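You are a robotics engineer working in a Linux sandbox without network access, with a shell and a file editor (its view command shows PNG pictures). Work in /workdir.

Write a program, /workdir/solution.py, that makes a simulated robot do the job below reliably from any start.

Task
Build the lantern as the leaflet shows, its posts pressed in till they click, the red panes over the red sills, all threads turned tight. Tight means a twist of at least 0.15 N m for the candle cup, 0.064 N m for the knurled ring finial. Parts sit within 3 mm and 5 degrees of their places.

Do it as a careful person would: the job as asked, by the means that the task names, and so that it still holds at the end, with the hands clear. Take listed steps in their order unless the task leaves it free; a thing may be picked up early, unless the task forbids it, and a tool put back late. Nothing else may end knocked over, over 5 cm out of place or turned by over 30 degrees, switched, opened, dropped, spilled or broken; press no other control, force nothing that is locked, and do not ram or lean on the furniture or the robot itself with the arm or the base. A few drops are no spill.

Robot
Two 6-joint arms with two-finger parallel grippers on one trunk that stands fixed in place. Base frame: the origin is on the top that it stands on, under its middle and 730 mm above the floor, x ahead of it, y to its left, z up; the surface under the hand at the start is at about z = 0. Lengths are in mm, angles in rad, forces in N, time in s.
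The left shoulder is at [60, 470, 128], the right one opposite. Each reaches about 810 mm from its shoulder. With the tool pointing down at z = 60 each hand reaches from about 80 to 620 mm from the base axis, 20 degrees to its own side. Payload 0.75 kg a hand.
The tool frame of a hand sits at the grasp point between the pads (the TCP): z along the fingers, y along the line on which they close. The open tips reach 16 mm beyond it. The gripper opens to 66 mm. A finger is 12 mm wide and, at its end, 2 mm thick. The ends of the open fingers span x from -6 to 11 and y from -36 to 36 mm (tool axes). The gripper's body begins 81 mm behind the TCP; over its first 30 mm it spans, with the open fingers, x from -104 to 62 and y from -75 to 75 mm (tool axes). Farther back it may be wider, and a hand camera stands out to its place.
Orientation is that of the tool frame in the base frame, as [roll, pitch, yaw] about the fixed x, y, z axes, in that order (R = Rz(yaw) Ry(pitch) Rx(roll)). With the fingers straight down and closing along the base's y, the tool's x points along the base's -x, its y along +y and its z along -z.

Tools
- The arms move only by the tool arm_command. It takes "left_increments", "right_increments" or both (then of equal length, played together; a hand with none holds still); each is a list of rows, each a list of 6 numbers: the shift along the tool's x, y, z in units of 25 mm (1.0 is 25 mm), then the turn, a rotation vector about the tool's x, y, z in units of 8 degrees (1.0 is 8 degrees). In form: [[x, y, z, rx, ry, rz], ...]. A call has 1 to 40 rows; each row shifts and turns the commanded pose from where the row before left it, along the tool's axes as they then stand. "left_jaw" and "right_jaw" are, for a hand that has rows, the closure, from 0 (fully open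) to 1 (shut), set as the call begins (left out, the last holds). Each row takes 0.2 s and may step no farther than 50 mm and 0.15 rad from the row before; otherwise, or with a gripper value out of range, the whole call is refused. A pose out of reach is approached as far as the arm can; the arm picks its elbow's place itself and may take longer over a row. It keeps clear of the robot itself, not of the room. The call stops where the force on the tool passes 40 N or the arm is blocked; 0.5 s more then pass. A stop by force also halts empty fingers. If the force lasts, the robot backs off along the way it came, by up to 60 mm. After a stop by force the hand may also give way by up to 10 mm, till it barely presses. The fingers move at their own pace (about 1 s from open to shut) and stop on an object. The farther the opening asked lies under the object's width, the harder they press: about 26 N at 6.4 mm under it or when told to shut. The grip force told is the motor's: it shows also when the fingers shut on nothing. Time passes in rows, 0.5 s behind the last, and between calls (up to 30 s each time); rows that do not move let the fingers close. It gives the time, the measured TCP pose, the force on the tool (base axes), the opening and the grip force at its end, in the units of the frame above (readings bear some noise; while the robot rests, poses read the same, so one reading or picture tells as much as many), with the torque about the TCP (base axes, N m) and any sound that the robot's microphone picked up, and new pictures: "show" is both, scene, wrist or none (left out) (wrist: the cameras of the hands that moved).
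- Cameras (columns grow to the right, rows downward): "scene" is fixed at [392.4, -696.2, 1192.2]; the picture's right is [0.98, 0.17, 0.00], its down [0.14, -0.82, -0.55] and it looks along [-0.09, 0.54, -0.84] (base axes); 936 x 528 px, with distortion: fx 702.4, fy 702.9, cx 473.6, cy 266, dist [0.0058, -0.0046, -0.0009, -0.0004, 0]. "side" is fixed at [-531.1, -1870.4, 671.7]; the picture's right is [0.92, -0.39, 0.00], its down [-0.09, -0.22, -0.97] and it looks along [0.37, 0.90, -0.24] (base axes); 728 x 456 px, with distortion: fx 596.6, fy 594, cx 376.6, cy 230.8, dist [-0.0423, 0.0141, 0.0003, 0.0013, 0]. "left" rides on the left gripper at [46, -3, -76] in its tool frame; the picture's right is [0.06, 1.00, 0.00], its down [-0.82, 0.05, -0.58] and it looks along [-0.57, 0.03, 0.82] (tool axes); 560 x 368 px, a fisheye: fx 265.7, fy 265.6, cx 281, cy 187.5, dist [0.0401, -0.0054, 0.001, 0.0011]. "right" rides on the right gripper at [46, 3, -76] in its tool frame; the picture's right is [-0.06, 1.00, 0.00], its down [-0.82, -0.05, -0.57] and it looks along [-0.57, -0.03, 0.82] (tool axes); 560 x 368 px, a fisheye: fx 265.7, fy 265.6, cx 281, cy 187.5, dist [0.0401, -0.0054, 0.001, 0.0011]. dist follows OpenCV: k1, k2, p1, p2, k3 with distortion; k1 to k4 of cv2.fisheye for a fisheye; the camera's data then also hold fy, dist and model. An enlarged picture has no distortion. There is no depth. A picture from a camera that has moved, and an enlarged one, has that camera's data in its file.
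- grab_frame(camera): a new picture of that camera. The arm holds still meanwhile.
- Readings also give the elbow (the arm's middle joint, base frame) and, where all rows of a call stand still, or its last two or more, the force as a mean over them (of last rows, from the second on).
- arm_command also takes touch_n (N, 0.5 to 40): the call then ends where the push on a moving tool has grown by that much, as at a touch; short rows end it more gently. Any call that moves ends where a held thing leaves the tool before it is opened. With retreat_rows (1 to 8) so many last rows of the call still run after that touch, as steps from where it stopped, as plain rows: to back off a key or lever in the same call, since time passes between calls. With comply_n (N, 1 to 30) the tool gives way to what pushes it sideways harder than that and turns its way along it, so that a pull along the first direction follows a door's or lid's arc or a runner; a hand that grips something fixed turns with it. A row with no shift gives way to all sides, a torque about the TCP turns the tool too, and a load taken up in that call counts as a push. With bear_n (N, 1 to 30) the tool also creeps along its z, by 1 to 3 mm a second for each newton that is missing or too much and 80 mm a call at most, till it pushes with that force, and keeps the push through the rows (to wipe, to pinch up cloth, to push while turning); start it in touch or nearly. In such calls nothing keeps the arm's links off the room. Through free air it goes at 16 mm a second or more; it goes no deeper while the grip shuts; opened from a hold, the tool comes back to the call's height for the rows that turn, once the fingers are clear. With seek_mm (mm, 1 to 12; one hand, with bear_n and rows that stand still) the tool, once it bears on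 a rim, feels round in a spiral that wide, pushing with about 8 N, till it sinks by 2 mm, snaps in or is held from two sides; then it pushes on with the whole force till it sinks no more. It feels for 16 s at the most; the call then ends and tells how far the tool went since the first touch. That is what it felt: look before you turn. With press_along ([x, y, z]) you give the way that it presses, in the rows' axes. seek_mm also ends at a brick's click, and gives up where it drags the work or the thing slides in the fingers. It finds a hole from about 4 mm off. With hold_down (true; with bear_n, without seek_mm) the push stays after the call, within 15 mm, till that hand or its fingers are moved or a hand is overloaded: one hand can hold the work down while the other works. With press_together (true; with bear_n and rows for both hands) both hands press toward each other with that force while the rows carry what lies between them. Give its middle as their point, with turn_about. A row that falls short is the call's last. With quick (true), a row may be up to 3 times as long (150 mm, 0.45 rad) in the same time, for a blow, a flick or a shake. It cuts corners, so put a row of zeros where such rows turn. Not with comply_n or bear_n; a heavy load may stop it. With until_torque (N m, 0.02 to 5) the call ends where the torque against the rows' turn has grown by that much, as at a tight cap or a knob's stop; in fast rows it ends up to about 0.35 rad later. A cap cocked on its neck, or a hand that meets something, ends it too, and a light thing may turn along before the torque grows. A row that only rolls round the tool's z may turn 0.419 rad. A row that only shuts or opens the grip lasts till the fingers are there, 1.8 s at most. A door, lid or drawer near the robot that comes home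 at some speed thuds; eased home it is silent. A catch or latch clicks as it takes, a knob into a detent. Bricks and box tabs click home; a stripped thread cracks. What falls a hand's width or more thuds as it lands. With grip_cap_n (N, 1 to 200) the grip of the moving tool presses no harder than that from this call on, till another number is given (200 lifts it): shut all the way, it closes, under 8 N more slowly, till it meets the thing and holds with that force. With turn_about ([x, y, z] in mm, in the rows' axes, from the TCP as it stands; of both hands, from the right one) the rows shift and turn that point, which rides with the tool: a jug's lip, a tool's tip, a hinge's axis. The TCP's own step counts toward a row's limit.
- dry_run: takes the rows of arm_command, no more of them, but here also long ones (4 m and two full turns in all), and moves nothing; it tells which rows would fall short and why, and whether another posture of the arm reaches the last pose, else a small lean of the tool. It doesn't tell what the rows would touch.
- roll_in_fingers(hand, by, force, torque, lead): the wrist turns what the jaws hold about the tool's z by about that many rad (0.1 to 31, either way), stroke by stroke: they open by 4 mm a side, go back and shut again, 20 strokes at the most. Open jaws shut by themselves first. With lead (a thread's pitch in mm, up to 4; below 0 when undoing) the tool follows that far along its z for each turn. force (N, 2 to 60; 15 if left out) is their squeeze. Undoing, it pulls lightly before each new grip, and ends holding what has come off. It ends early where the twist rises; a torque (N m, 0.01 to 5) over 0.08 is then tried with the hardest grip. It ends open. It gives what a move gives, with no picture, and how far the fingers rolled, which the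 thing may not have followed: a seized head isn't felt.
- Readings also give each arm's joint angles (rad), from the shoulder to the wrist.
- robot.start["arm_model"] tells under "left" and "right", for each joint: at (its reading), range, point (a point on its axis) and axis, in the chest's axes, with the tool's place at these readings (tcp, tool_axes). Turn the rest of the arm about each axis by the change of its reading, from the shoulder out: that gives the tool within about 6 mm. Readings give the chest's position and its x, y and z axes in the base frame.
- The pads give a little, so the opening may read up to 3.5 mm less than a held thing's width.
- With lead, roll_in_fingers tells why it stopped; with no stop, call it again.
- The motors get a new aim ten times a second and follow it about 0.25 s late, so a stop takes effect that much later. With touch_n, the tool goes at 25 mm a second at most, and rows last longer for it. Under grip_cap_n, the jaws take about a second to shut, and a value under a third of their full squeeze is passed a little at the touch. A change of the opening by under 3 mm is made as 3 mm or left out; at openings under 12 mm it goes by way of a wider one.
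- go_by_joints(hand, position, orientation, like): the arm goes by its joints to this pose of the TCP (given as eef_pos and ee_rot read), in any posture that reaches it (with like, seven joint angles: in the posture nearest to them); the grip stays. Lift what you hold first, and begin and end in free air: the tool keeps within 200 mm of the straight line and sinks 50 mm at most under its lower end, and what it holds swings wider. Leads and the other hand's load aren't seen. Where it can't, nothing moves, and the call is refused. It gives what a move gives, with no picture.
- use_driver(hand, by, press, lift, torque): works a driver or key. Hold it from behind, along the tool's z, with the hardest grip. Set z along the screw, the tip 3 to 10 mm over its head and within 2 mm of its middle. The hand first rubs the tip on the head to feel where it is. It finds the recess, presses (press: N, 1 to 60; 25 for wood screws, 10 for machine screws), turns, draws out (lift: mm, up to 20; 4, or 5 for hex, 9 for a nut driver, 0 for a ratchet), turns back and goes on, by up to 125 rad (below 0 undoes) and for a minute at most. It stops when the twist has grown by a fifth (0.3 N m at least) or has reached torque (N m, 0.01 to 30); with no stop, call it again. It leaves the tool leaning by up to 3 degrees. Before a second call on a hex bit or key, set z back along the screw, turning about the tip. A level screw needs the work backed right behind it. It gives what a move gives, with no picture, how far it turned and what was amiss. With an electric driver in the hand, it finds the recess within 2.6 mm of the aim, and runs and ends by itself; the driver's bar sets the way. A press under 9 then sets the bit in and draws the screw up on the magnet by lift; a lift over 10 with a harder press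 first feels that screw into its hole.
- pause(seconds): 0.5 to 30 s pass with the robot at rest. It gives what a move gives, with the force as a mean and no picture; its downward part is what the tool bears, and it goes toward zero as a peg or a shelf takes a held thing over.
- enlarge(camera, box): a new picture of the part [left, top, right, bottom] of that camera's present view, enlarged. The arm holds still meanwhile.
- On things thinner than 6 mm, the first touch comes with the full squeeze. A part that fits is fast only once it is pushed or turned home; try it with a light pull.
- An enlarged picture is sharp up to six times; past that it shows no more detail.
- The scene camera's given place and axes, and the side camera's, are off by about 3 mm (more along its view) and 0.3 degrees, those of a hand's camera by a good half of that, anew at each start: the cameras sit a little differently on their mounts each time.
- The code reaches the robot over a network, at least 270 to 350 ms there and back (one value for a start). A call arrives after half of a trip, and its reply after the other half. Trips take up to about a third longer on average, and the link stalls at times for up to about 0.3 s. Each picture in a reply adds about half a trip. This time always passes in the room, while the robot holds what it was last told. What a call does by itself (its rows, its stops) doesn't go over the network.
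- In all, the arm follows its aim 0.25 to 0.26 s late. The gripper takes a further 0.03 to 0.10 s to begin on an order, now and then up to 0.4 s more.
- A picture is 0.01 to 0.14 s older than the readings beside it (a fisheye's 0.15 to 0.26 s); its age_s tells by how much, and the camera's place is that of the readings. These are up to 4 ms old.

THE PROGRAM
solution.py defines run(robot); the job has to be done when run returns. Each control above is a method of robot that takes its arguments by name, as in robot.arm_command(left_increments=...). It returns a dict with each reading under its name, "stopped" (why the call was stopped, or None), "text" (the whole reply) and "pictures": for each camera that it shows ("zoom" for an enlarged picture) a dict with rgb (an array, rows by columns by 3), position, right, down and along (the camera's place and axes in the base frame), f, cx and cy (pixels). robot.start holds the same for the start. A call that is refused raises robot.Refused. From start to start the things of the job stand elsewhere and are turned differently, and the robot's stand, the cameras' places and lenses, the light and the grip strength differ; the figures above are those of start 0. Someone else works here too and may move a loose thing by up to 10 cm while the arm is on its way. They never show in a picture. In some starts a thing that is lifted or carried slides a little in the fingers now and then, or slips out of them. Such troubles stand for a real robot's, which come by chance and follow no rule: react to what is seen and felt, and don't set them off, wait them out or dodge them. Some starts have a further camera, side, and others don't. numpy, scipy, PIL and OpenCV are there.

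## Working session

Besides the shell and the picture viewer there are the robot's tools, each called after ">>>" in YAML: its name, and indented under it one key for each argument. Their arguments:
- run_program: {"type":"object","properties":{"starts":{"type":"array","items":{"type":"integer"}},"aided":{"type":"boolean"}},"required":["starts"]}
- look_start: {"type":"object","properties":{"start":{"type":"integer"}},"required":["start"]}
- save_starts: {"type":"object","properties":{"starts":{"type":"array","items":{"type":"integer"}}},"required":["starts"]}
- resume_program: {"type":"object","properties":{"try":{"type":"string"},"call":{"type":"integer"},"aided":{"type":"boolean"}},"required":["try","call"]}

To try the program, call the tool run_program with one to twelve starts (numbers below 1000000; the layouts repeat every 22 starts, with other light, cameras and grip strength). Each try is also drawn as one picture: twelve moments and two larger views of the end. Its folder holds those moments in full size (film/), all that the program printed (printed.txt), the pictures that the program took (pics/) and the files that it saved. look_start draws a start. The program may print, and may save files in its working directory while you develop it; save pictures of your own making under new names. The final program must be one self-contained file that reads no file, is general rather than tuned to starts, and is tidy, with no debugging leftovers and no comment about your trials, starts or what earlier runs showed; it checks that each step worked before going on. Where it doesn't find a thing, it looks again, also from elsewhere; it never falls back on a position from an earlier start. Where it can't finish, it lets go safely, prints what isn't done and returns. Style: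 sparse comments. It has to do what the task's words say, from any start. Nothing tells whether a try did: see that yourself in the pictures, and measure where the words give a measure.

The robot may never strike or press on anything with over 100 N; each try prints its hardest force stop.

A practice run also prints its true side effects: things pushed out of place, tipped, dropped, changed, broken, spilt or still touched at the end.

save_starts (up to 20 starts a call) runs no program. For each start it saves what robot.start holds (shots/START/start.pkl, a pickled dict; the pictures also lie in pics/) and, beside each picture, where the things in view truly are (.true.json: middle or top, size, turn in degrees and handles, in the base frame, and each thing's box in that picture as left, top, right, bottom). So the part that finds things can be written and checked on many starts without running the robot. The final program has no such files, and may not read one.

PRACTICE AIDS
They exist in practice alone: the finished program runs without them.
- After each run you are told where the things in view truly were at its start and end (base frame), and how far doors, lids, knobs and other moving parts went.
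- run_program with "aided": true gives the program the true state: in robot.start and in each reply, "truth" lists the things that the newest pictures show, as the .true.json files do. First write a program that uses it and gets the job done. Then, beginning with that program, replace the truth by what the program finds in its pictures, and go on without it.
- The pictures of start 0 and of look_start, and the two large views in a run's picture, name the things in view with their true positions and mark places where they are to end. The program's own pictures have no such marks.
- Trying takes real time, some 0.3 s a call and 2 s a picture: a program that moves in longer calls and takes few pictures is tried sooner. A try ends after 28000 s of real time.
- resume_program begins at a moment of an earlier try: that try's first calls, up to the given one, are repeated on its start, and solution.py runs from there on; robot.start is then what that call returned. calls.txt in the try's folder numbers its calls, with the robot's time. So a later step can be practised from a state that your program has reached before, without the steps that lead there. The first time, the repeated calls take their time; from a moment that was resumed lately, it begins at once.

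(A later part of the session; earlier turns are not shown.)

```bash
cd /workdir && cat src/j_job.py
```

```text
# ---------------------------------------------------------------- threads

ADVANCE = 1 / (2 * np.pi)  # mm to the radian
HOME = 1.6  # the height under which a part that turns no further is down on its seat


class Spanner:
    """Screws a round part down with the fingers, stroke by stroke; they take it at a height where it has a width."""

    def __init__(self, job, seat, height, width, squeeze):
        self.job, self.seat, self.thing = job, seat, seat.part
        self.height, self.width, self.squeeze, self.sag = height, width, squeeze, 0.0
        self.take_stance(4.8)

    def take_stance(self, span):
        """Brings the hand that can make the longest and most upright stroke, up to span, to the part."""
        job, options = self.job, []
        for arm in job.arms:
            yaws = heading(self.thing.centre - arm.chain.shoulder) + np.linspace(span / 2, -span / 2, 49)
            for lean in np.arange(0, 61, 10) * DEG:
                Q, before = (arm.solve(self.tools(yaws, lean) @ shift(-EZ * back)) for back in (0, 25))
                fine = (strain(Q) < max(span, 1)) & within_limits(before)
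                fine &= job.clearance(arm, Q, spare(self.width), [self.thing], []) > 1.5
                runs = np.split(np.arange(len(yaws)), np.flatnonzero(np.diff(fine)) + 1)
                options += [(arm, lean, yaws[r]) for r in runs if fine[r[0]] and np.ptp(yaws[r]) > 0.4]
        if not options:
            raise Trouble('no room to turn the %s' % self.thing.name)
        self.arm, self.lean, yaws = max(options, key=lambda o: np.ptp(o[2]) - 1.5 * o[1])
        self.yaws, self.yaw = np.linspace(yaws[0], yaws[-1], 10 if self.lean else 6), yaws[0]
        job.make_way(self.arm, self.arm.solve(self.tools(self.yaws, self.lean)))
        job.travel(self.arm, self.arm.solve(self.tools(self.yaw, self.lean) @ shift(-EZ * 25)), jaw=spare(self.width))
        self.measure(2)
        self.arm.slide(self.tools(self.yaw, self.lean), pace=8)

    def tools(self, yaws, lean):
        return pose(down(yaws, lean), apply(self.thing.T, EZ * self.height)) @ shift(-PAD * [0.6, 1, 1])

    def measure(self, sigma=1.0):
        """How high the part stands over its seat."""
        self.view = self.job.look(self.arm, marks=self.job.lantern())
        self.thing.T = shift(EZ * self.seat.error(self.thing.T)[2]) @ self.seat.nearest(self.thing.T)
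        spread = [0.7 * sigma, 0.7 * sigma, sigma, 0.01, 0.01, 0.01]
        fit = self.job.refit(self.thing, self.view, spread, self.thing.figure)
        if not (self.view.placed and fit.sound):
            raise Trouble('the %s is not where it was' % self.thing.name)
        self.thing.T = fit.T
        return self.seat.error(fit.T)[2]

    def free_turn(self, height):
        return max((height - self.FREE_RUN) / ADVANCE, self.STEP)

    def swing(self, yaw, sink=0.0):
        """Turns the hand to a yaw; with sink, it aims that much lower than where it seized the part."""
        yaw, sink = max(yaw, self.yaws[-1]), sink and sink + self.sag
        yaws = np.linspace(self.yaw, yaw, int(abs(yaw - self.yaw) / 0.08) + 2)[1:]
        path, self.yaw = self.arm.solve(shift(-EZ * sink) @ self.tools(yaws, self.lean)), yaw
        self.arm.follow(path, 38 - 10 * self.lean * bool(sink), free=not sink)

    def seize(self):
        tool = self.tools(self.yaw, self.lean)
        self.arm.settle(tool, within=(1, 1.5, 1.5 * DEG))
        self.arm.grip(0, self.squeeze)
        self.sag = max(tool[2, 3] - self.arm.tool()[2, 3], 0)
        if abs(self.arm.opening - self.width + 1) > 3.5:
            raise Trouble('the fingers missed the %s' % self.thing.name)

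    def tighten(self):
        """Turns till the part is down on its seat and a stroke finds it fast, or till the fingers only slip on it."""
        lowest, expected, in_vain, fast = np.inf, np.inf, 0.0, False
        while in_vain < 16 and not fast:
            self.swing(self.yaws[0])
            height = self.measure()
            if height < lowest - 0.4:
                lowest, in_vain = height, 0.0
            stopped = self.stroke(min(height, expected))
            turned = self.yaws[0] - self.yaw
            expected, in_vain = height - ADVANCE * turned, in_vain + max(turned, 0.4)
            fast = stopped and expected < HOME
        self.job.withdraw(self.arm)
        return fast or lowest < HOME


class CupSpanner(Spanner):
    """Goes by the twist that the arm feels, in short steps once the cup is nearly down."""

    TWIST, STEP, FREE_RUN = 0.24, 0.14, 0.8

    def __init__(self, job, seat):
        super().__init__(job, seat, 22, 44.4, 20)
        friction = gaussian_filter1d([self.twist(yaw) for yaw in self.yaws[1:]], 0.8 if self.lean else 3)
        self.idle = partial(np.interp, xp=self.yaws[:0:-1], fp=friction[::-1])

    def twist(self, *swing):
        """The twist about the cup's axis, at the end of a swing or else at rest."""
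        if swing:
            self.swing(*swing)
        reply = self.arm.reply if swing else self.job.robot.pause(seconds=0.5)
        lever = (self.arm.tool()[:3, 3] - self.thing.centre) / 1000
        return (reply[self.arm.name + '_torque'] + np.cross(lever, reply[self.arm.name + '_contact_force']))[2]

    def feel(self):
        return np.mean([self.twist() for _ in range(3)])

    def stroke(self, height):
        self.seize()
        step, held, fast = self.free_turn(height), -np.inf, False
        while self.yaw > self.yaws[-1] and self.arm.opening > self.width - 4 and not fast:
            felt, step = self.twist(self.yaw - step, 2.5), self.STEP
            held = self.feel() if felt > self.idle(self.yaw) + 0.8 * self.TWIST else -np.inf
            fast = held > self.idle(self.yaw) + self.TWIST
        self.arm.grip(spare(self.width))
        return fast and held > self.feel() + 0.8 * self.TWIST


class FinialSpanner(Spanner):
    """Squeezes so that the fingers slip at over twice the twist asked for, and watches whether the loop turns along.

    The dome only rests in its ring, so the last strokes are short ones that cannot raise the hand."""

    STEP, FREE_RUN = 0.45, 1.3

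    def __init__(self, job, seat):
        super().__init__(job, seat, 10, 24.2, 17)
        self.headings, self.closing = [], False

    def loop_heading(self):
        turns = self.thing.T @ pose(rz(around(6) / 2))
        fits = [Fit(self.view, [(FINIAL, T)], T, (0.3, 0.3, 0.3, 0.005, 0.005, 0.25), effort=0) for T in turns]
        return heading(max(fits, key=lambda fit: fit.score).T[:3, 0])

    def wrench(self):
        start, end = self.arm.solve(self.tools(self.yaws[[0, -1]], self.lean))
        change, self.yaw = end - start, self.yaws[-1]
        change[1:3] = 0.004, 0
        self.arm.follow([self.arm.q + change], 30, free=False)

    def stroke(self, height):
        if self.closing:
            self.headings.append(self.loop_heading())
            followed = np.abs(wrap(np.subtract(self.headings[-3:], self.headings[-1]), np.pi))
            if len(followed) == 3 and followed.max() < self.STEP / 2 and height < HOME:
                return True
        elif self.free_turn(height) < 2 * self.STEP:
            self.job.withdraw(self.arm)
            self.take_stance(self.STEP)
            self.closing = True
        self.seize()
        if self.closing:
            self.wrench()
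        else:
            self.swing(self.yaw - self.free_turn(height), 3.5)
        self.arm.grip(spare(self.width))
        return False


# ---------------------------------------------------------------- the job

LANTERN = blocks_shape(500, np.vstack([polygon(r, 6, z) for r, z in ((89, 0), (80, 140), (50, 165), (15, 195))]))


def upright(turns, at, yaw=0.0):
    return pose(rz(yaw + around(turns)), at)


class Job(Hands):
    def __init__(self, robot):
        super().__init__(robot)
        self.loose = [Thing(name, kind.shape, None, kind) for name, kind in (
            ('dome', DOMES), ('crown ring', RINGS), ('candle', CANDLES), ('candle cup', CUPS), ('finial', FINIALS))]
        self.cup, self.finial = self.loose[-2:]
        self.base, self.sockets, self.first_red = None, None, None

    def survey(self):
        """Finds the board, in the scene's picture or else in a hand's, and then the loose parts."""
        scene = View(self.robot.grab_frame(camera='scene')['pictures']['scene'])
        scene.blockers = [(s, inv(scene.T) @ T, 8) for arm in self.arms for s, T in arm.parts()]
        for source in (None, *self.arms):
            for arm in self.arms:
                arm.forget()
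            T = find_kit(self.picture(source) if source else scene)
            self.things = kit_at(pose(rz(heading(T[:3, 0])), [T[0, 3], T[1, 3], BOARD_TOP])) + self.loose
            if all([self.look(arm).placed for arm in self.arms]):
                self.base = self.things[1]
                self.base.placed = True
                for thing in self.standing()[2:]:
                    self.note_home(thing)
                return self.search(self.loose)
        raise Trouble('the kit is nowhere to be seen')

    def redness(self, patches, normal, rise):
        """How red each patch, (thing, points on it), is; seen from where its face shows."""
        points = [apply(thing.T, P) for thing, P in patches]
        readings, arm, shun = [[] for _ in patches], self.free_arm(np.mean(points, (0, 1))), []
        for attempt in range(4):
            self.vantage(arm, np.vstack(points), 280, rise, shun=shun)
            view = self.look(arm)
            shun.append(view.T[:3, 3])
            for (thing, _), P, found in zip(patches, points, readings):
                facing = np.abs(unit(P - view.T[:3, 3]) @ thing.T[:3, :3] @ normal) > 0.25
                red, green, _ = view.tones(P[self.in_sight(view, P, [thing]) & facing])
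                found += list(red - green)
            values = np.array([np.median(found) if len(found) > 5 else np.nan for found in readings])
            if np.diff(np.sort(values))[2] > 0.15 and np.isfinite(values).all():
                break
        return np.nan_to_num(values, nan=np.nanmean(values))

    def sort_panes(self):
        panes = [t for t in self.things if t.kind is PANES]
        red = self.redness([(t, grid([-2], range(-20, 21, 8), range(40, 95, 8))) for t in panes], EX, 45 * DEG)
        for pane, rank in zip(panes, np.argsort(np.argsort(red))):
            pane.name = 'red pane' if rank > 2 else 'brass pane'

    def sort_sills(self):
        top = grid(SILL_CIRCLE + np.array([-2, 0, 2]), range(-15, 16, 5), [SILL_TOP])
        red = self.redness([(self.base, top @ rz(a + 30 * DEG).T) for a in around(6)], EZ, 55 * DEG)
        self.first_red = int(red[1::2].sum() > red[::2].sum())

    def track(self, arm):
        """Finds the base anew, since it stands loose on the board; what is built on it goes along."""
        built, shun = self.lantern(), []
        for spread in (4, 8, 40, 40):
            if shun:
                self.vantage(arm, self.base.corners, 300, 55 * DEG, shun=shun[1:])
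            view = self.look(arm, marks=[t for t in self.standing(built) if t.firm])
            shun.append(view.T[:3, 3])
            cov = covariance((spread, spread, 0.5, 0.003, 0.003, spread / 130))
            fit = Fit(view, models(built), self.base.T, cov + carry(2 * view.cov, np.eye(4), self.base.T),
                      models(self.standing(built)))
            if fit.sound and fit.count > 80:
                x = cov @ fit.prior @ fit.x * [1, 1, 0, 0, 0, 1]
                level = motion(self.base.T, x * (norm(x * [1, 1, 1, 1, 1, 100]) > 2.5))
                for thing in built:
                    thing.T = level @ thing.T
                return
        raise Trouble('the base is nowhere to be seen')

    def face_wick(self, candle):
        """Makes sure which end of the candle has the wick."""
        arm = self.free_arm(candle.centre)
        self.vantage(arm, candle.corners, 200, 60 * DEG)
        self.look(arm)
        view, ends = self.picture(arm, candle.centre + 1.5 * (candle.corners - candle.centre)), []
        for T in (candle.T, candle.T @ pose(rx(np.pi), 2 * CANDLE.middle)):
            T = Fit(view, [(CANDLE, T)], shift(candle.centre), (3, 3, 3, 0.06, 0.06, 0.06)).T
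            wick = Fit(view, [(WICK, T)], shift(apply(T, EZ * 48)), np.repeat([0.6, 0.05], 3), search=False, effort=0)
            ends.append((wick.score if wick.count > 2 else 0.45, T))
        candle.T = max(ends, key=lambda end: end[0])[1]

    # ------------------------------------------------------------ one part

    def sight_in(self, thing, seat, arm=None, shun=()):
        """How clearly a thing is seen in or near a seat, if at all; its pose is noted. A named arm stays put."""
        T = seat.poses[0] if thing.T is None else seat.nearest(thing.T)
        corners, middle = apply(T, thing.shape.corners), apply(T, thing.shape.middle)
        if not arm:
            arm = self.free_arm(middle)
            self.face(arm, corners, 260, 45 * DEG, shun)
        view = self.look(arm, np.vstack([corners, seat.mouth(30)]), seat.final and self.lantern())
        others = models(self.standing([thing]))
        fit = Fit(view, [(thing.figure, T)], shift(middle), (1.5, 1.5, 5, 0.025, 0.025, 0.03), others)
        if view.placed and fit.sound:
            sight = unit(middle - view.T[:3, 3])  # a picture tells little about the place along it
            thing.T = shift(-sight * np.clip(sight[:2] @ fit.x[:2] / (sight[:2] @ sight[:2] + 0.1), -4, 4)) @ fit.T
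            thing.sunk = max(seat.depth - seat.error(thing.T)[2], 0)
            return fit.merit
        return 0.0

    def in_rack(self, part):
        shun = []
        for attempt in range(2 if part.home and part.home.depth else 0):
            if self.sight_in(part, part.home, shun=shun) > 0.45 and part.home.has_caught(part.T):
                return True
            part.T = None
            shun.append(self.free_arm(part.home.poses[0][:3, 3]).lens.T[:3, 3])
        return False

    def recover_part(self, part, seat):
        """Finds a lost part: it may have fallen into its seat, or back into its rack, or lie on the table."""
        if part.last is not None and norm((seat.poses[0][:3, 3] - part.last)[:2]) < 30 and self.sight_in(part, seat):
            seat.part = part if seat.has_caught(part.T) else None
        elif not self.in_rack(part):
            self.search([part], part.last)

    def fetch(self, parts, seat):
        """Gets the handiest of some like parts into a hand."""
        if parts[0].kind is CANDLES and (parts[0].T[2, 2] < 0.9 or parts[0].last is not None):
            self.face_wick(parts[0])
        for attempt in range(2):
            best = UNFIT, None, None
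            for part in parts:
                cost, choice = self.plan(part, seat, best[0])
                best = (cost, choice, part) if choice else best
            if best[1]:
                return self.take(best[2], *best[1])
            if parts[0].kind is PANES:
                return self.hand_over(parts[0], seat)
            self.lay_out(parts[0], seat)
        raise Trouble('no way to grip the %s' % parts[0].name)

    def verify(self, arm, seat):
        """Checks that the part sits in its seat, first from where this hand's camera is."""
        part, middle, shun = seat.part, shift(seat.part.shape.middle), []
        for watcher in (arm, None, None):
            seen = self.sight_in(part, seat, watcher, shun)
            error = gap(seat.nearest(part.T) @ middle, part.T @ middle)
            if seen and norm(error[:3]) < 2.3 and norm(error[3:]) < 3.5 * DEG:
                part.T, part.placed, part.firm = seat.nearest(part.T), True, True
                return
            shun.append((watcher or self.free_arm(part.centre)).lens.T[:3, 3])
        if not seat.threaded and part.kind is not POSTS:
            seat.part = None
        raise Trouble('the %s does not sit in its place' % part.name)

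    def put_in(self, parts, seat):
        """Gets one of some like parts into a seat; gives the hand that has just let go of it, if any."""
        for part in parts:
            if part.T is None and not seat.part:
                self.recover_part(part, seat)
        if seat.part:
            if self.sight_in(seat.part, seat) and seat.has_caught(seat.part.T):
                return None
            seat.part.lose()
            seat.part = None
            raise Trouble('the %s has left its place' % parts[0].name)
        if all(part.T is None for part in parts):
            raise Missing('the %s is nowhere to be seen' % parts[0].name)
        if not self.holder():
            self.fetch([part for part in parts if part.T is not None], seat)
        arm = self.holder()
        self.insert(arm, seat)
        if seat.threaded:
            arm.dip(2)
        else:
            self.lower(arm, seat)
        self.let_go(arm, seat)
        return arm

    def mount(self, name, seat, finish):
        watcher = finish(self.put_in([t for t in self.things if t.name == name and not t.placed], seat), seat)
        with suppress(Trouble):
            self.track(watcher)
        self.verify(watcher, seat)
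        self.heard.clear()

    # Each finish takes the hand that has just let go, if any, and gives the arm best placed to check the result.

    def leave(self, arm, seat):
        if not arm:
            return self.free_arm(seat.part.centre)
        self.withdraw(arm)
        return self.other(arm)

    def press_home(self, arm, seat):
        """Takes a post by its pin, so that the fingertips bear on its shoulder, and presses till it clicks."""
        post, height = seat.part, POST_SHOULDER + 8.0
        post.T = seat.nearest(post.T)
        if not arm:
            choice = self.plan(post, seat)[1]
            if not choice:
                raise Trouble('no room to press the post')
            arm = choice[0]
            self.approach(post, *choice)
        tool = arm.tool()
        R = down(heading(tool[:3, 1]) - np.pi / 2, min(np.arccos(-tool[2, 2]), 30 * DEG))
        for attempt in range(6):
            if 'snap' in self.heard:
                break
            tool = pose(R, apply(seat.nearest(post.T), EZ * height)) @ shift(-PAD)
            if attempt:
                self.look(arm, marks=self.lantern())
            arm.slide(tool, pace=8)
            arm.settle(tool, within=(1, 1, 1.5 * DEG))
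            arm.grip(0)
            if 2.5 < arm.opening < 8:
                self.bear_down(arm)
            else:
                height += 2 if arm.opening > 8 else -2
            arm.grip(32)
        self.withdraw(arm)
        if 'snap' not in self.heard:
            raise Trouble('the post has not clicked')
        return self.other(arm)

    def bear_down(self, arm):
        start = arm.tool()[:3, 3]
        with suppress(Trouble):
            for force in range(6, 35, 4):
                if 'snap' in self.heard or norm(arm.tool()[:3, 3] - start) > 8 or arm.opening < 2:
                    break
                arm.follow([arm.q], push=-EZ * force)
        arm.follow([arm.q], free=False)

    def screw_down(self, arm, seat):
        watcher = self.leave(arm, seat)
        if seat.tight:
            return watcher
        spanner = (CupSpanner if seat.part is self.cup else FinialSpanner)(self, seat)
        seat.tight = spanner.tighten()
        if not seat.tight:
            seat.part = None
            raise Trouble('the %s does not screw down' % spanner.thing.name)
        return spanner.arm

    # ------------------------------------------------------------ all parts

    def cup_seat(self):
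        return Seat(self.base, upright(24, EZ * CUP_FOOT), STUD_TOP - CUP_FOOT, 5.5, 24, 0.7, threaded=True)

    def finial_seat(self):
        poses = upright(24, EZ * (DOME_SEAT + DOME_NECK))
        return Seat(self.base, poses, DOME_STUD - DOME_NECK, 7.2, 14, 0.7, threaded=True)

    def post_seats(self):
        seats = [Seat(self.base, upright(6, at), SOCKET_TOP - POST_FOOT, 8.5, 12, 1.4)
                 for at in polygon(POST_CIRCLE, 6, POST_FOOT)]
        return sorted(seats, key=lambda seat: -norm(seat.poses[0][:3, 3] - self.arms[0].chain.shoulder))

    def pane_seat(self, side):
        a = (side * 60 + 30) * DEG
        poses = upright(2, polar(SILL_CIRCLE, a, SILL_TOP), a)
        return Seat(self.base, poses, POST_FOOT + POST_LENGTH - SILL_TOP, 99.5, 34, 0.8, 28)

    def ready_finial(self):
        """Moves the finial away while there is room, if the lantern would later be in the way of the hand."""
        seat, coming = self.finial_seat(), [Thing('lantern', LANTERN, self.base.T)]
        if self.at_hand(self.finial) and not self.plan_among(self.things + coming, self.finial, seat, 14)[1]:
            self.lay_out(self.finial, seat, coming)

    def ready_cup(self):
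        """Stands aside the posts that keep the hand from the cup."""
        seat = self.cup_seat()
        if self.at_hand(self.cup):
            posts = [t for t in self.standing() if t.kind is POSTS]
            posts = sorted(posts, key=lambda t: norm(t.centre - self.cup.centre))[:3]
            for post in posts:
                if not self.plan(self.cup, seat)[1] and self.plan_among(self.standing(posts), self.cup, seat)[1]:
                    self.lay_out(post, self.sockets[0], [Thing('hand', LANTERN, shift(self.cup.centre))])

    def at_hand(self, thing):
        """Empties the hands, and tells whether it is known where a thing lies."""
        if self.holder():
            self.put_aside(self.holder())
        self.search([thing], thing.last)
        return thing.T is not None

    def steps(self):
        """The leaflet's steps: the part, its seat, and what is left to do once it is in."""
        base = self.base
        yield 'candle cup', self.cup_seat(), self.screw_down
        yield 'candle', Seat(base, upright(24, EZ * (CUP_FOOT + 14)), 16, 12, 24), self.leave
        for seat in self.sockets:
            yield 'post', seat, self.press_home
        self.persist(self.sort_sills)
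        for side in sorted(range(6), key=lambda k: -abs(base.T[:3, :3] @ polar(1, (k * 60 + 30) * DEG) @ [1, 1.7, 0])):
            yield 'red pane' if side % 2 == self.first_red else 'brass pane', self.pane_seat(side), self.leave
        yield 'crown ring', Seat(base, upright(6, EZ * RING_SEAT), 9, 5, 70), self.leave
        yield 'dome', Seat(base, upright(6, EZ * DOME_SEAT), DOME_PLATE, 3.5, 70), self.leave
        yield 'finial', self.finial_seat(), self.screw_down

    def persist(self, task, *details, tries=7):
        """Tries a task again after each mishap; a grip that keeps failing is given up."""
        failures, mishaps = 0, []
        while len(mishaps) < tries and sum(isinstance(mishap, Missing) for mishap in mishaps) < 2:
            try:
                if mishaps:
                    self.track(self.free_arm(self.base.centre))
                    arm = self.holder()
                    failures = failures + 1 if arm else 0
                    if arm and failures > (1 if arm.opening > THIN else 2):
                        failures = 0
                        self.put_aside(arm)
                return task(*details)
            except (Trouble, self.robot.Refused) as mishap:
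                mishaps.append(mishap)
                for arm in self.arms:
                    self.free(arm)
        raise Trouble(mishaps[-1])

    def prepare(self):
        self.survey()
        self.persist(self.sort_panes)
        self.persist(self.track, self.arms[1])
        self.sockets = self.post_seats()
        for ready in (self.ready_finial, self.ready_cup):
            with suppress(Trouble):
                self.persist(ready, tries=3)

    def build(self):
        self.prepare()
        for step in self.steps():
            self.persist(self.mount, *step)

    def stand_back(self):
        for arm in self.arms:
            with suppress(Trouble, self.robot.Refused):
                if arm.held:
                    self.put_aside(arm)
                self.park(arm)


def run(robot):
    job = Job(robot)
    try:
        job.build()
        print('The lantern is built.')
    except (Trouble, robot.Refused) as trouble:
        left = [thing.name for thing in job.things or job.loose if thing.kind and not thing.placed]
        print('Not finished: %s. Not in place: %s.' % (trouble, ', '.join(left)))
    finally:
        job.stand_back()
```

```bash
cd /workdir && cat src/i_hands.py
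```

```text
# ---------------------------------------------------------------- taking and placing

STANDOFF, LIFT, HOVER, THIN = 45.0, 24.0, 14.0, 5.0
GAPES = 18, 13, 8
SLIP = np.array([2.5, 1, 2.5, 0.015, 0.045, 0.015])


def spare(width, more=GAPES[0]):
    return min(width + more, JAW)


class Seat:
    """Where a part belongs on its carrier, in any of some poses.

    Coming down, the part meets it at height depth, is caught below entry, and is let go at drop or lower."""

    def __init__(self, carrier, local, depth=0.0, entry=0.0, width=20.0, within=1.0, drop=0.0, threaded=False):
        self.carrier, self.local, self.width, self.within = carrier, local, width, within
        self.depth, self.entry, self.drop, self.rise = depth, entry, drop, depth + HOVER - drop
        self.final, self.threaded, self.part, self.tight = carrier.placed, threaded, None, False

    @property
    def poses(self):
        return self.carrier.T @ self.local

    def mouth(self, more=0.0):
        """Points round the place where the part goes in."""
        r = self.width + more
        return self.poses[0][:3, 3] + np.vstack([polygon(r, 6, self.depth + z) for z in (1 - 0.4 * more, 0.5 * r + 10)])

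    def error(self, T):
        """How far pose T is from the nearest of the seat's; a round part may be turned any way."""
        errors = gap(self.poses, T)
        return errors[norm(errors[:, 3:]).argmin()] * [1, 1, 1, 1, 1, len(self.local) <= 6]

    def nearest(self, T):
        return moved(T, -self.error(T))

    def has_caught(self, T):
        error = self.error(T)
        return error[2] < self.entry and norm(error[:2]) < 4 and norm(error[3:]) < 8 * DEG


class Hands(Finder):
    def lantern(self):
        return [t for t in self.things if t.placed]

    def holder(self):
        return next((arm for arm in self.arms if arm.held), None)

    def stations(self, arm, tools, rise, slack=0.0):
        """Joint angles for coming in along the fingers, gripping and lifting, and how awkward they are."""
        Q = arm.solve(np.stack([tools @ shift(-EZ * d) for d in (STANDOFF, STANDOFF / 2, 0)]
                               + [shift(EZ * h) @ tools for h in (rise / 2, rise)], -3))
        smooth = np.abs(np.diff(Q, axis=-2)).max((-1, -2)) < 0.7
        return Q, np.where(smooth, strain(Q, slack).max(-1), np.inf)

    def best_turn(self, arm, thing, tools, width, rise, least=0.5, slack=0.0):
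        (Q, bounds), opening = self.stations(arm, tools, rise, slack), spare(width, GAPES[-1])

        def price(i):
            room = self.clearance(arm, Q[i, 2], opening, [thing], [], False)[0]
            if room > least:
                room = min(room, self.clearance(arm, Q[i], opening, [thing], [], False).min())
            return bounds[i] + 30 / (room - least + 2) if room > least else np.inf
        return cheapest(bounds, price)

    def gape(self, arm, Q, thing, width):
        """The opening that leaves the fingers most room, between a thing and what lies round it."""
        def room(opening):
            return min((opening - width) / 2, self.clearance(arm, Q, opening, [thing], [], False).min() + 4)
        return max((spare(width, more) for more in GAPES), key=lambda opening: room(opening) + 0.05 * opening)

    def plan(self, thing, seat, most=UNFIT):
        """The cost of the arm and grip that best serve a thing both where it lies and at a seat, and that choice."""
        kind, choices = thing.kind, []
        lowered = shift(EZ * seat.drop) @ seat.poses
        for arm in self.arms:
            for G, width, cost in () if arm.held else kind.grips:
                cost = cost if seat.final else min(0.3 * cost, 2)
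                if cost < UNFIT:
                    ends = (thing.T @ kind.turns @ G, width, thing.sunk + LIFT), (lowered @ G, width, seat.rise)
                    bound = cost + sum(self.stations(arm, e[0], e[2])[1].min() for e in ends)
                    choices.append([bound, cost, arm, G, width, ends])

        def price(i):
            _, cost, arm, G, width, ends = choices[i]
            there, turn = self.best_turn(arm, thing, *ends[0])
            choices[i][3] = None if turn is None else kind.turns[turn] @ G
            return np.inf if turn is None else cost + there + self.best_turn(arm, thing, *ends[1])[0]

        cost, best = cheapest([c[0] for c in choices], price, most)
        return cost, best is not None and choices[best][2:5]

    def refit(self, thing, view, sigma, shape=None):
        frame = shift(thing.centre)
        cov = covariance(sigma) + carry(thing.spin, thing.T, frame) * (not shape)
        return Fit(view, [(shape or thing.shape, thing.T)], frame, cov, models(self.standing([thing])))

    def approach(self, thing, arm, G, width):
        """Brings the open fingers close before a thing, measuring it on the way; gives the grip as it then lies."""
        Q, giver = self.stations(arm, thing.T @ G, thing.sunk + LIFT)[0], self.holder()
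        if not giver:
            self.make_way(arm, Q)
        self.travel(arm, Q[0], jaw=self.gape(arm, Q[:3], thing, width))
        thing.firm = False
        for back, sigma in ((STANDOFF, 4), (18, 1.5)):
            if back < STANDOFF:
                arm.slide(thing.T @ G @ shift(-EZ * back))
            fit = self.refit(thing, self.look(arm), sigma * np.array([1, 1, 0.7, 0.01, 0.01, 0.02]))
            if fit.sound or (width < THIN and fit.score > 0.5):
                roll = rotvec(thing.T[:3, :3].T @ fit.T[:3, :3])[2] * thing.spin.any()
                thing.T, G = fit.T, pose(rz(-roll)) @ G
            elif width > THIN:  # a thin thing, seen on edge, may not show at all
                thing.lose()
                raise Trouble('the %s is not where it was' % thing.name)
            if giver:
                giver.hold = inv(giver.tool()) @ thing.T
            if norm(gap(arm.tool(), thing.T @ G @ shift(-EZ * back))[:3]) > 4:
                arm.slide(thing.T @ G @ shift(-EZ * back))
        return G

    def note_home(self, thing):
        board = self.things[0]
        thing.home = Seat(board, inv(board.T) @ thing.T @ thing.kind.turns, thing.sunk, thing.sunk - 3, 30)

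    def take(self, thing, arm, G, width):
        G, giver = self.approach(thing, arm, G, width), self.holder()
        by_tips = thing.kind is PANES and abs(apply(G, PAD)[0]) > 2
        arm.slide(thing.T @ G, pace=6)
        arm.settle(thing.T @ G, within=(1.5, 1.5, (0.7 if by_tips else 1.5) * DEG), tries=3)
        if by_tips:
            arm.follow([arm.q], push=-EZ * 10)
        arm.grip(0)
        if abs(arm.opening - width + 1.5) > 4 or arm.opening < 0.3:
            thing.lose()
            raise Trouble('the fingers missed the %s' % thing.name)
        if thing.kind is not PANES:
            self.note_home(thing)
        miss = gap(np.eye(4), inv(thing.T @ G @ shift(PAD)) @ arm.tool() @ shift(PAD)) * [1, 0, 1, 0, 1, 0]
        arm.held, arm.hold, arm.least_opening = thing, inv(G @ motion(shift(PAD), miss)), max(arm.opening - 5, 0.3)
        arm.first_hold = arm.hold
        if giver:
            giver.held = None
            giver.grip(spare(giver.opening))
            self.withdraw(giver)
        arm.slide(shift(EZ * (thing.sunk + LIFT)) @ arm.tool(), pace=8)
        self.inspect(arm)

    def slip(self, arm, share=1.0):
        """The covariance of a slip in the fingers, along the held thing's axes."""
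        return carry(share * SLIP, shift(PAD), arm.hold)

    def gauge(self, arm, view, noise, slips=3):
        """Corrects the held thing's pose by a picture that may be off by noise; tells whether it was seen."""
        arm.hold_doubt = arm.hold_doubt + arm.held.spin
        others, T, doubt = models(self.standing([arm.held])), arm.held.T, arm.hold_doubt + noise
        fit = fit_widely(view, [(arm.held.shape, T)], T, doubt, doubt + self.slip(arm, slips), others, 0.75)
        if fit.sound:
            gain = np.eye(6) - noise @ fit.prior
            arm.hold = arm.hold @ motion(np.eye(4), gain @ fit.x)
            arm.hold_doubt = gain @ noise + gain @ fit.cov @ gain.T
        return fit.sound

    def inspect(self, arm, marks=None):
        """Measures the held thing afresh in the hand's own picture, unless that shows only its edge."""
        view, arm.hold_doubt = self.look(arm, marks=marks), self.slip(arm)
        if arm.opening > THIN:
            self.gauge(arm, view, covariance(np.repeat([0.3, 0.003], 3)))
        arm.hold_doubt += carry(2 * view.cov, np.eye(4), arm.tool() @ arm.hold) + covariance(np.repeat([1, 0.005], 3))

    def watch(self, arm, seat):
        """Measures the held thing from the other hand, which goes round to a side that settles what is in doubt."""
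        other, T, shun = self.other(arm), arm.tool() @ arm.hold, []
        arm.hold_doubt += covariance(np.repeat([0.25, 0.002], 3))
        doubt = T[:3, :3] @ arm.hold_doubt[:3, :3] @ T[:3, :3].T / (0.7 * seat.within) ** 2
        Q = self.stations(arm, shift(EZ * seat.drop) @ seat.nearest(T) @ inv(arm.hold), seat.rise)[0]
        company = [part for q in (arm.q, *Q[::2]) for part in arm.bulk(q)]
        for attempt in range(3):
            self.vantage(other, seat.mouth(), 190 + seat.width, 30 * DEG, company, shun, doubt)
            view = self.look(other, seat.mouth(35), seat.final and self.lantern())
            shun.append(view.T[:3, 3])
            sight, skew = pose(pointing(T[:3, 3] - shun[-1]), T[:3, 3]), 0.8 / seat.width
            if view.placed and self.gauge(arm, view, carry([0.25, 0.25, 4, skew, skew, 0.002], sight, T), 3 + attempt):
                return arm.tool() @ arm.hold
        raise Trouble('the %s cannot be seen at its place' % arm.held.name)

    def bring(self, arm, seat):
        """Takes the held thing over its seat; gives the pose chosen for it."""
        tools = shift(EZ * seat.drop) @ seat.poses @ inv(arm.hold)
        turn = self.best_turn(arm, arm.held, tools, arm.opening, seat.rise, -2, 0.1)[1]
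        if turn is None:
            raise Trouble('the %s cannot be put in as it is held' % arm.held.name)
        Q = self.stations(arm, tools[turn], seat.rise)[0]
        self.make_way(arm, Q)
        self.travel(arm, Q[-1])
        return seat.poses[turn]

    def line_up(self, arm, seat, point):
        """Steers the held thing, by eye, to just over a point that is given from its seat."""
        self.inspect(arm, seat.final and self.lantern())
        for attempt in range(9):
            T, before, lax = self.watch(arm, seat), arm.q, max(attempt / 3, 1)
            if seat.threaded and seat.has_caught(T):
                return
            error, fall = seat.error(T) - np.r_[point, 0, 0, 0], arm.jacobian(arm.hold[:3, 3])[:, 1]
            aside = norm(error[:2] - fall[:2] / fall[2] * error[2])
            if aside > lax * seat.within or not 1 < error[2] < 9.5 or norm(error[3:]) > lax * 1.2 * DEG:
                if error[2] < 0.5:
                    arm.slide(shift(EZ * (5 - error[2])) @ arm.tool(), pace=6)
                goal = shift(point) @ seat.nearest(T) @ inv(arm.hold)
                if error[2] > 11 or aside > 8:
                    arm.slide(shift(EZ * 7) @ goal, pace=6)
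                arm.settle(goal, arm.hold[:3, 3], above=5.5, within=(0.6 * seat.within, 1.8, 0.7 * DEG))
            if arm.q is before and np.linalg.eigvalsh(arm.hold_doubt[:3, :3])[-1] < (lax * seat.within) ** 2:
                return
        raise Trouble('the %s cannot be lined up' % arm.held.name)

    def enters(self, arm, seat):
        """Dips the thing that has been lined up, and tells whether its seat has taken it."""
        funnel = seat.depth - seat.entry
        for excess, tolerance in ((2.5 + 0.35 * funnel, np.inf), (4, seat.within + 0.15 * funnel)):
            error = seat.error(arm.tool() @ arm.hold)
            if error[2] > seat.entry - 0.3 and norm(error[:2]) < tolerance:
                arm.dip(error[2] - seat.entry + excess)
        arm.hold_doubt += self.slip(arm, 0.3)
        T = self.watch(arm, seat)
        if seat.has_caught(T) and seat.entry > 40:
            arm.slide(shift(EZ * (seat.entry - 22)) @ seat.nearest(T) @ inv(arm.hold), pace=5, free=False)
            arm.hold_doubt += self.slip(arm, 0.3)
            T = shift(EZ * 12) @ self.watch(arm, seat)
        return seat.has_caught(T)

    def insert(self, arm, seat):
        """Starts the held thing into its seat; where it sticks, it is raised and tried a little to one side."""
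        error = seat.error(arm.tool() @ arm.hold)
        if norm(error[:2]) > 15 or norm(error[3:]) > 10 * DEG or error[2] > seat.depth + HOVER:
            self.bring(arm, seat)
        for attempt in range(6):
            self.line_up(arm, seat, polar(min(0.4 * attempt, 1.2), 2.4 * attempt, seat.depth))
            hovering = arm.tool()
            with suppress(Trouble):
                if self.enters(arm, seat):
                    return
            arm.slide(hovering, pace=6, free=False)
        raise Trouble('the %s does not go in' % arm.held.name)

    def lower(self, arm, seat):
        """Guides a thing that has entered its seat down, as far as the fingers have room."""
        T = arm.tool() @ arm.hold
        heights = np.linspace(seat.error(T)[2], 0.5, 30)
        tools = shift(EZ * heights[:, None]) @ seat.nearest(T) @ inv(arm.hold)
        room = self.clearance(arm, arm.solve(tools), spare(arm.opening), laden=False)
        last = np.cumprod((room > 2.5) | (heights >= min(seat.drop, heights[0])) | (not seat.drop)).sum() - 1
        if heights[0] - heights[last] > 1.5:
            arm.slide(tools[last], pace=5, free=False)

    def release(self, arm):
        thing = arm.held
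        thing.T, thing.sunk, arm.held = arm.tool() @ arm.hold, 0.0, None
        return thing

    def let_go(self, arm, seat):
        seat.part = self.release(arm)
        seat.part.sunk = seat.depth
        arm.grip(self.gape(arm, arm.q, seat.part, arm.opening))

    def withdraw(self, arm):
        ends = arm.tool() @ shift(np.outer(np.arange(5, STANDOFF + 1, 5), -EZ))
        arm.slide(ends[max(np.cumprod(within_limits(arm.solve(ends), 0.08)).sum() - 1, 0)])

    def set_down(self, arm, seat):
        if seat.depth:
            self.insert(arm, seat)
            self.lower(arm, seat)
        else:
            goal = self.bring(arm, seat)
            for height, pace in ((6, 6), (0, 3)):
                self.inspect(arm)
                arm.slide(shift(EZ * height) @ goal @ inv(arm.hold), pace)
            arm.settle(goal @ inv(arm.hold), within=(2, 1, 2 * DEG), tries=2)
        self.let_go(arm, seat)
        self.withdraw(arm)

    def plan_among(self, things, *job):
        """The plan for a time when these things will be standing."""
        present, self.things = self.things, things
        result = self.plan(*job)
        self.things = present
        return result

    def roomy_spots(self, thing, coming=()):
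        spots = grid(np.arange(120, 500, 30), np.arange(-420, 450, 30), [30])
        solids = [(shape, T) for shape, T in self.screens([thing]) + models(coming) if shape not in (ROOM, BOARD)]
        room = np.min([shape.distance(apply(inv(T), spots), 200) for shape, T in solids], 0)
        rim = polygon(norm(thing.kind.lies[0][:2] @ (thing.shape.high - thing.shape.middle)) + 15, 8)
        level = np.ptp([self.ground(spots + step) for step in rim], axis=0) == 0
        chosen = []
        for spot in spots[np.argsort(norm(spots - [200, 0, 0]) / 8 - np.minimum(room, 110) * level)]:
            if len(chosen) < 6 and all(norm(spot - other) > 55 for other in chosen):
                chosen.append(spot)
        return chosen

    def stop_at(self, thing, at, ways):
        board, poses = self.things[0], [self.lying_way(thing, R, at, self.ground(at)) @ thing.kind.turns for R in ways]
        return Seat(board, inv(board.T) @ np.vstack(poses))

    def lay_out(self, thing, seat, coming=()):
        """Lays a thing down in a roomy place, so that it can be taken in a grip that serves its seat."""
        T, best = thing.T, (UNFIT, None, None)
        for at in self.roomy_spots(thing, coming):
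            for R in thing.kind.lies:
                stop = self.stop_at(thing, at, [R])
                thing.T = stop.poses[0]
                later, choice = self.plan_among([*self.things, *coming], thing, seat, best[0])
                thing.T = T
                if choice:
                    first, choice = self.plan(thing, stop, best[0] - later)
                    best = (first + later, choice, stop) if choice else best
            if best[1]:
                self.take(thing, *best[1])
                return self.set_down(best[1][0], best[2])
        raise Trouble('no way to grip the %s' % thing.name)

    def hold_out(self, arm, air):
        """Holds a pane where the other hand gets at its free end best; gives all that this hand then has to mind."""
        if apply(inv(arm.hold), PAD)[2] > 0.6 * PANE_HEIGHT:  # it is the same either way up
            arm.hold = arm.first_hold = arm.hold @ pose(rx(np.pi), 2 * PANE.middle)
        usual = min(PANES.grips, key=lambda grip: grip[2])[0]
        Q = arm.solve(air.poses @ inv(arm.hold))
        costs = strain(Q) + self.stations(self.other(arm), air.poses[:, None] @ PANES.turns @ usual, LIFT)[1].min(1)
        best = cheapest(costs, lambda i: costs[i] if self.clearance(arm, Q[i], company=[]) > 25 else np.inf)[1]
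        if best is None:
            raise Trouble('no room to hand the %s over' % arm.held.name)
        with suppress(Trouble):
            arm.slide(shift(EZ * max(150 - arm.tool()[2, 3], 1)) @ arm.tool())
        self.make_way(arm, Q[[best]])
        self.travel(arm, Q[best])
        return self.standing() + [Thing('hand', *part) for part in arm.parts()]

    def hand_over(self, thing, seat):
        """Takes a fallen pane any way it can, and passes it from hand to hand till the grip serves its seat."""
        yaw, tilt, roll, y = grid(around(12), np.arange(35, 100, 20) * DEG, around(4), (-200, -120, 0)).T
        poses = pose(rz(yaw) @ ry(tilt) @ rz(roll), np.outer(y, EY) + [310, 0, 235]) @ shift(-thing.shape.middle)
        air = Seat(self.things[0], inv(self.things[0].T) @ poses)
        choice, air.final = self.plan(thing, air)[1], True
        for attempt in range(3):
            if not choice:
                break
            self.take(thing, *choice)
            present = self.hold_out(choice[0], air)
            choice = self.plan_among(present, thing, seat)[1]
            if choice:
                return self.take(thing, *choice)
            choice = self.plan_among(present, thing, air)[1]
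        raise Trouble('no way to grip the %s' % thing.name)

    def put_aside(self, arm):
        """Puts the held thing back where it came from, or else on any free spot."""
        thing = arm.held
        for stop in [thing.home] + [self.stop_at(thing, at, thing.kind.lies) for at in self.roomy_spots(thing)]:
            with suppress(Trouble):
                return self.set_down(arm, stop)
            self.free(arm)
            if not arm.held:
                return

    def free(self, arm):
        """After a mishap: finds out whether the hand still holds its part, and backs an empty one away."""
        if arm.held:
            with suppress(Trouble):
                arm.grip(0)
            if arm.opening < max(arm.least_opening / 2, 0.3):
                self.release(arm).lose()
            elif arm.opening < THIN:
                arm.hold = arm.first_hold
            arm.least_opening = max(arm.opening - 5, 0.3)
        if not arm.held and (arm.opening < JAW - 1 or self.clearance(arm, arm.q)[0] < 12):
            with suppress(Trouble):
                arm.grip(spare(arm.opening))
                self.withdraw(arm)
```

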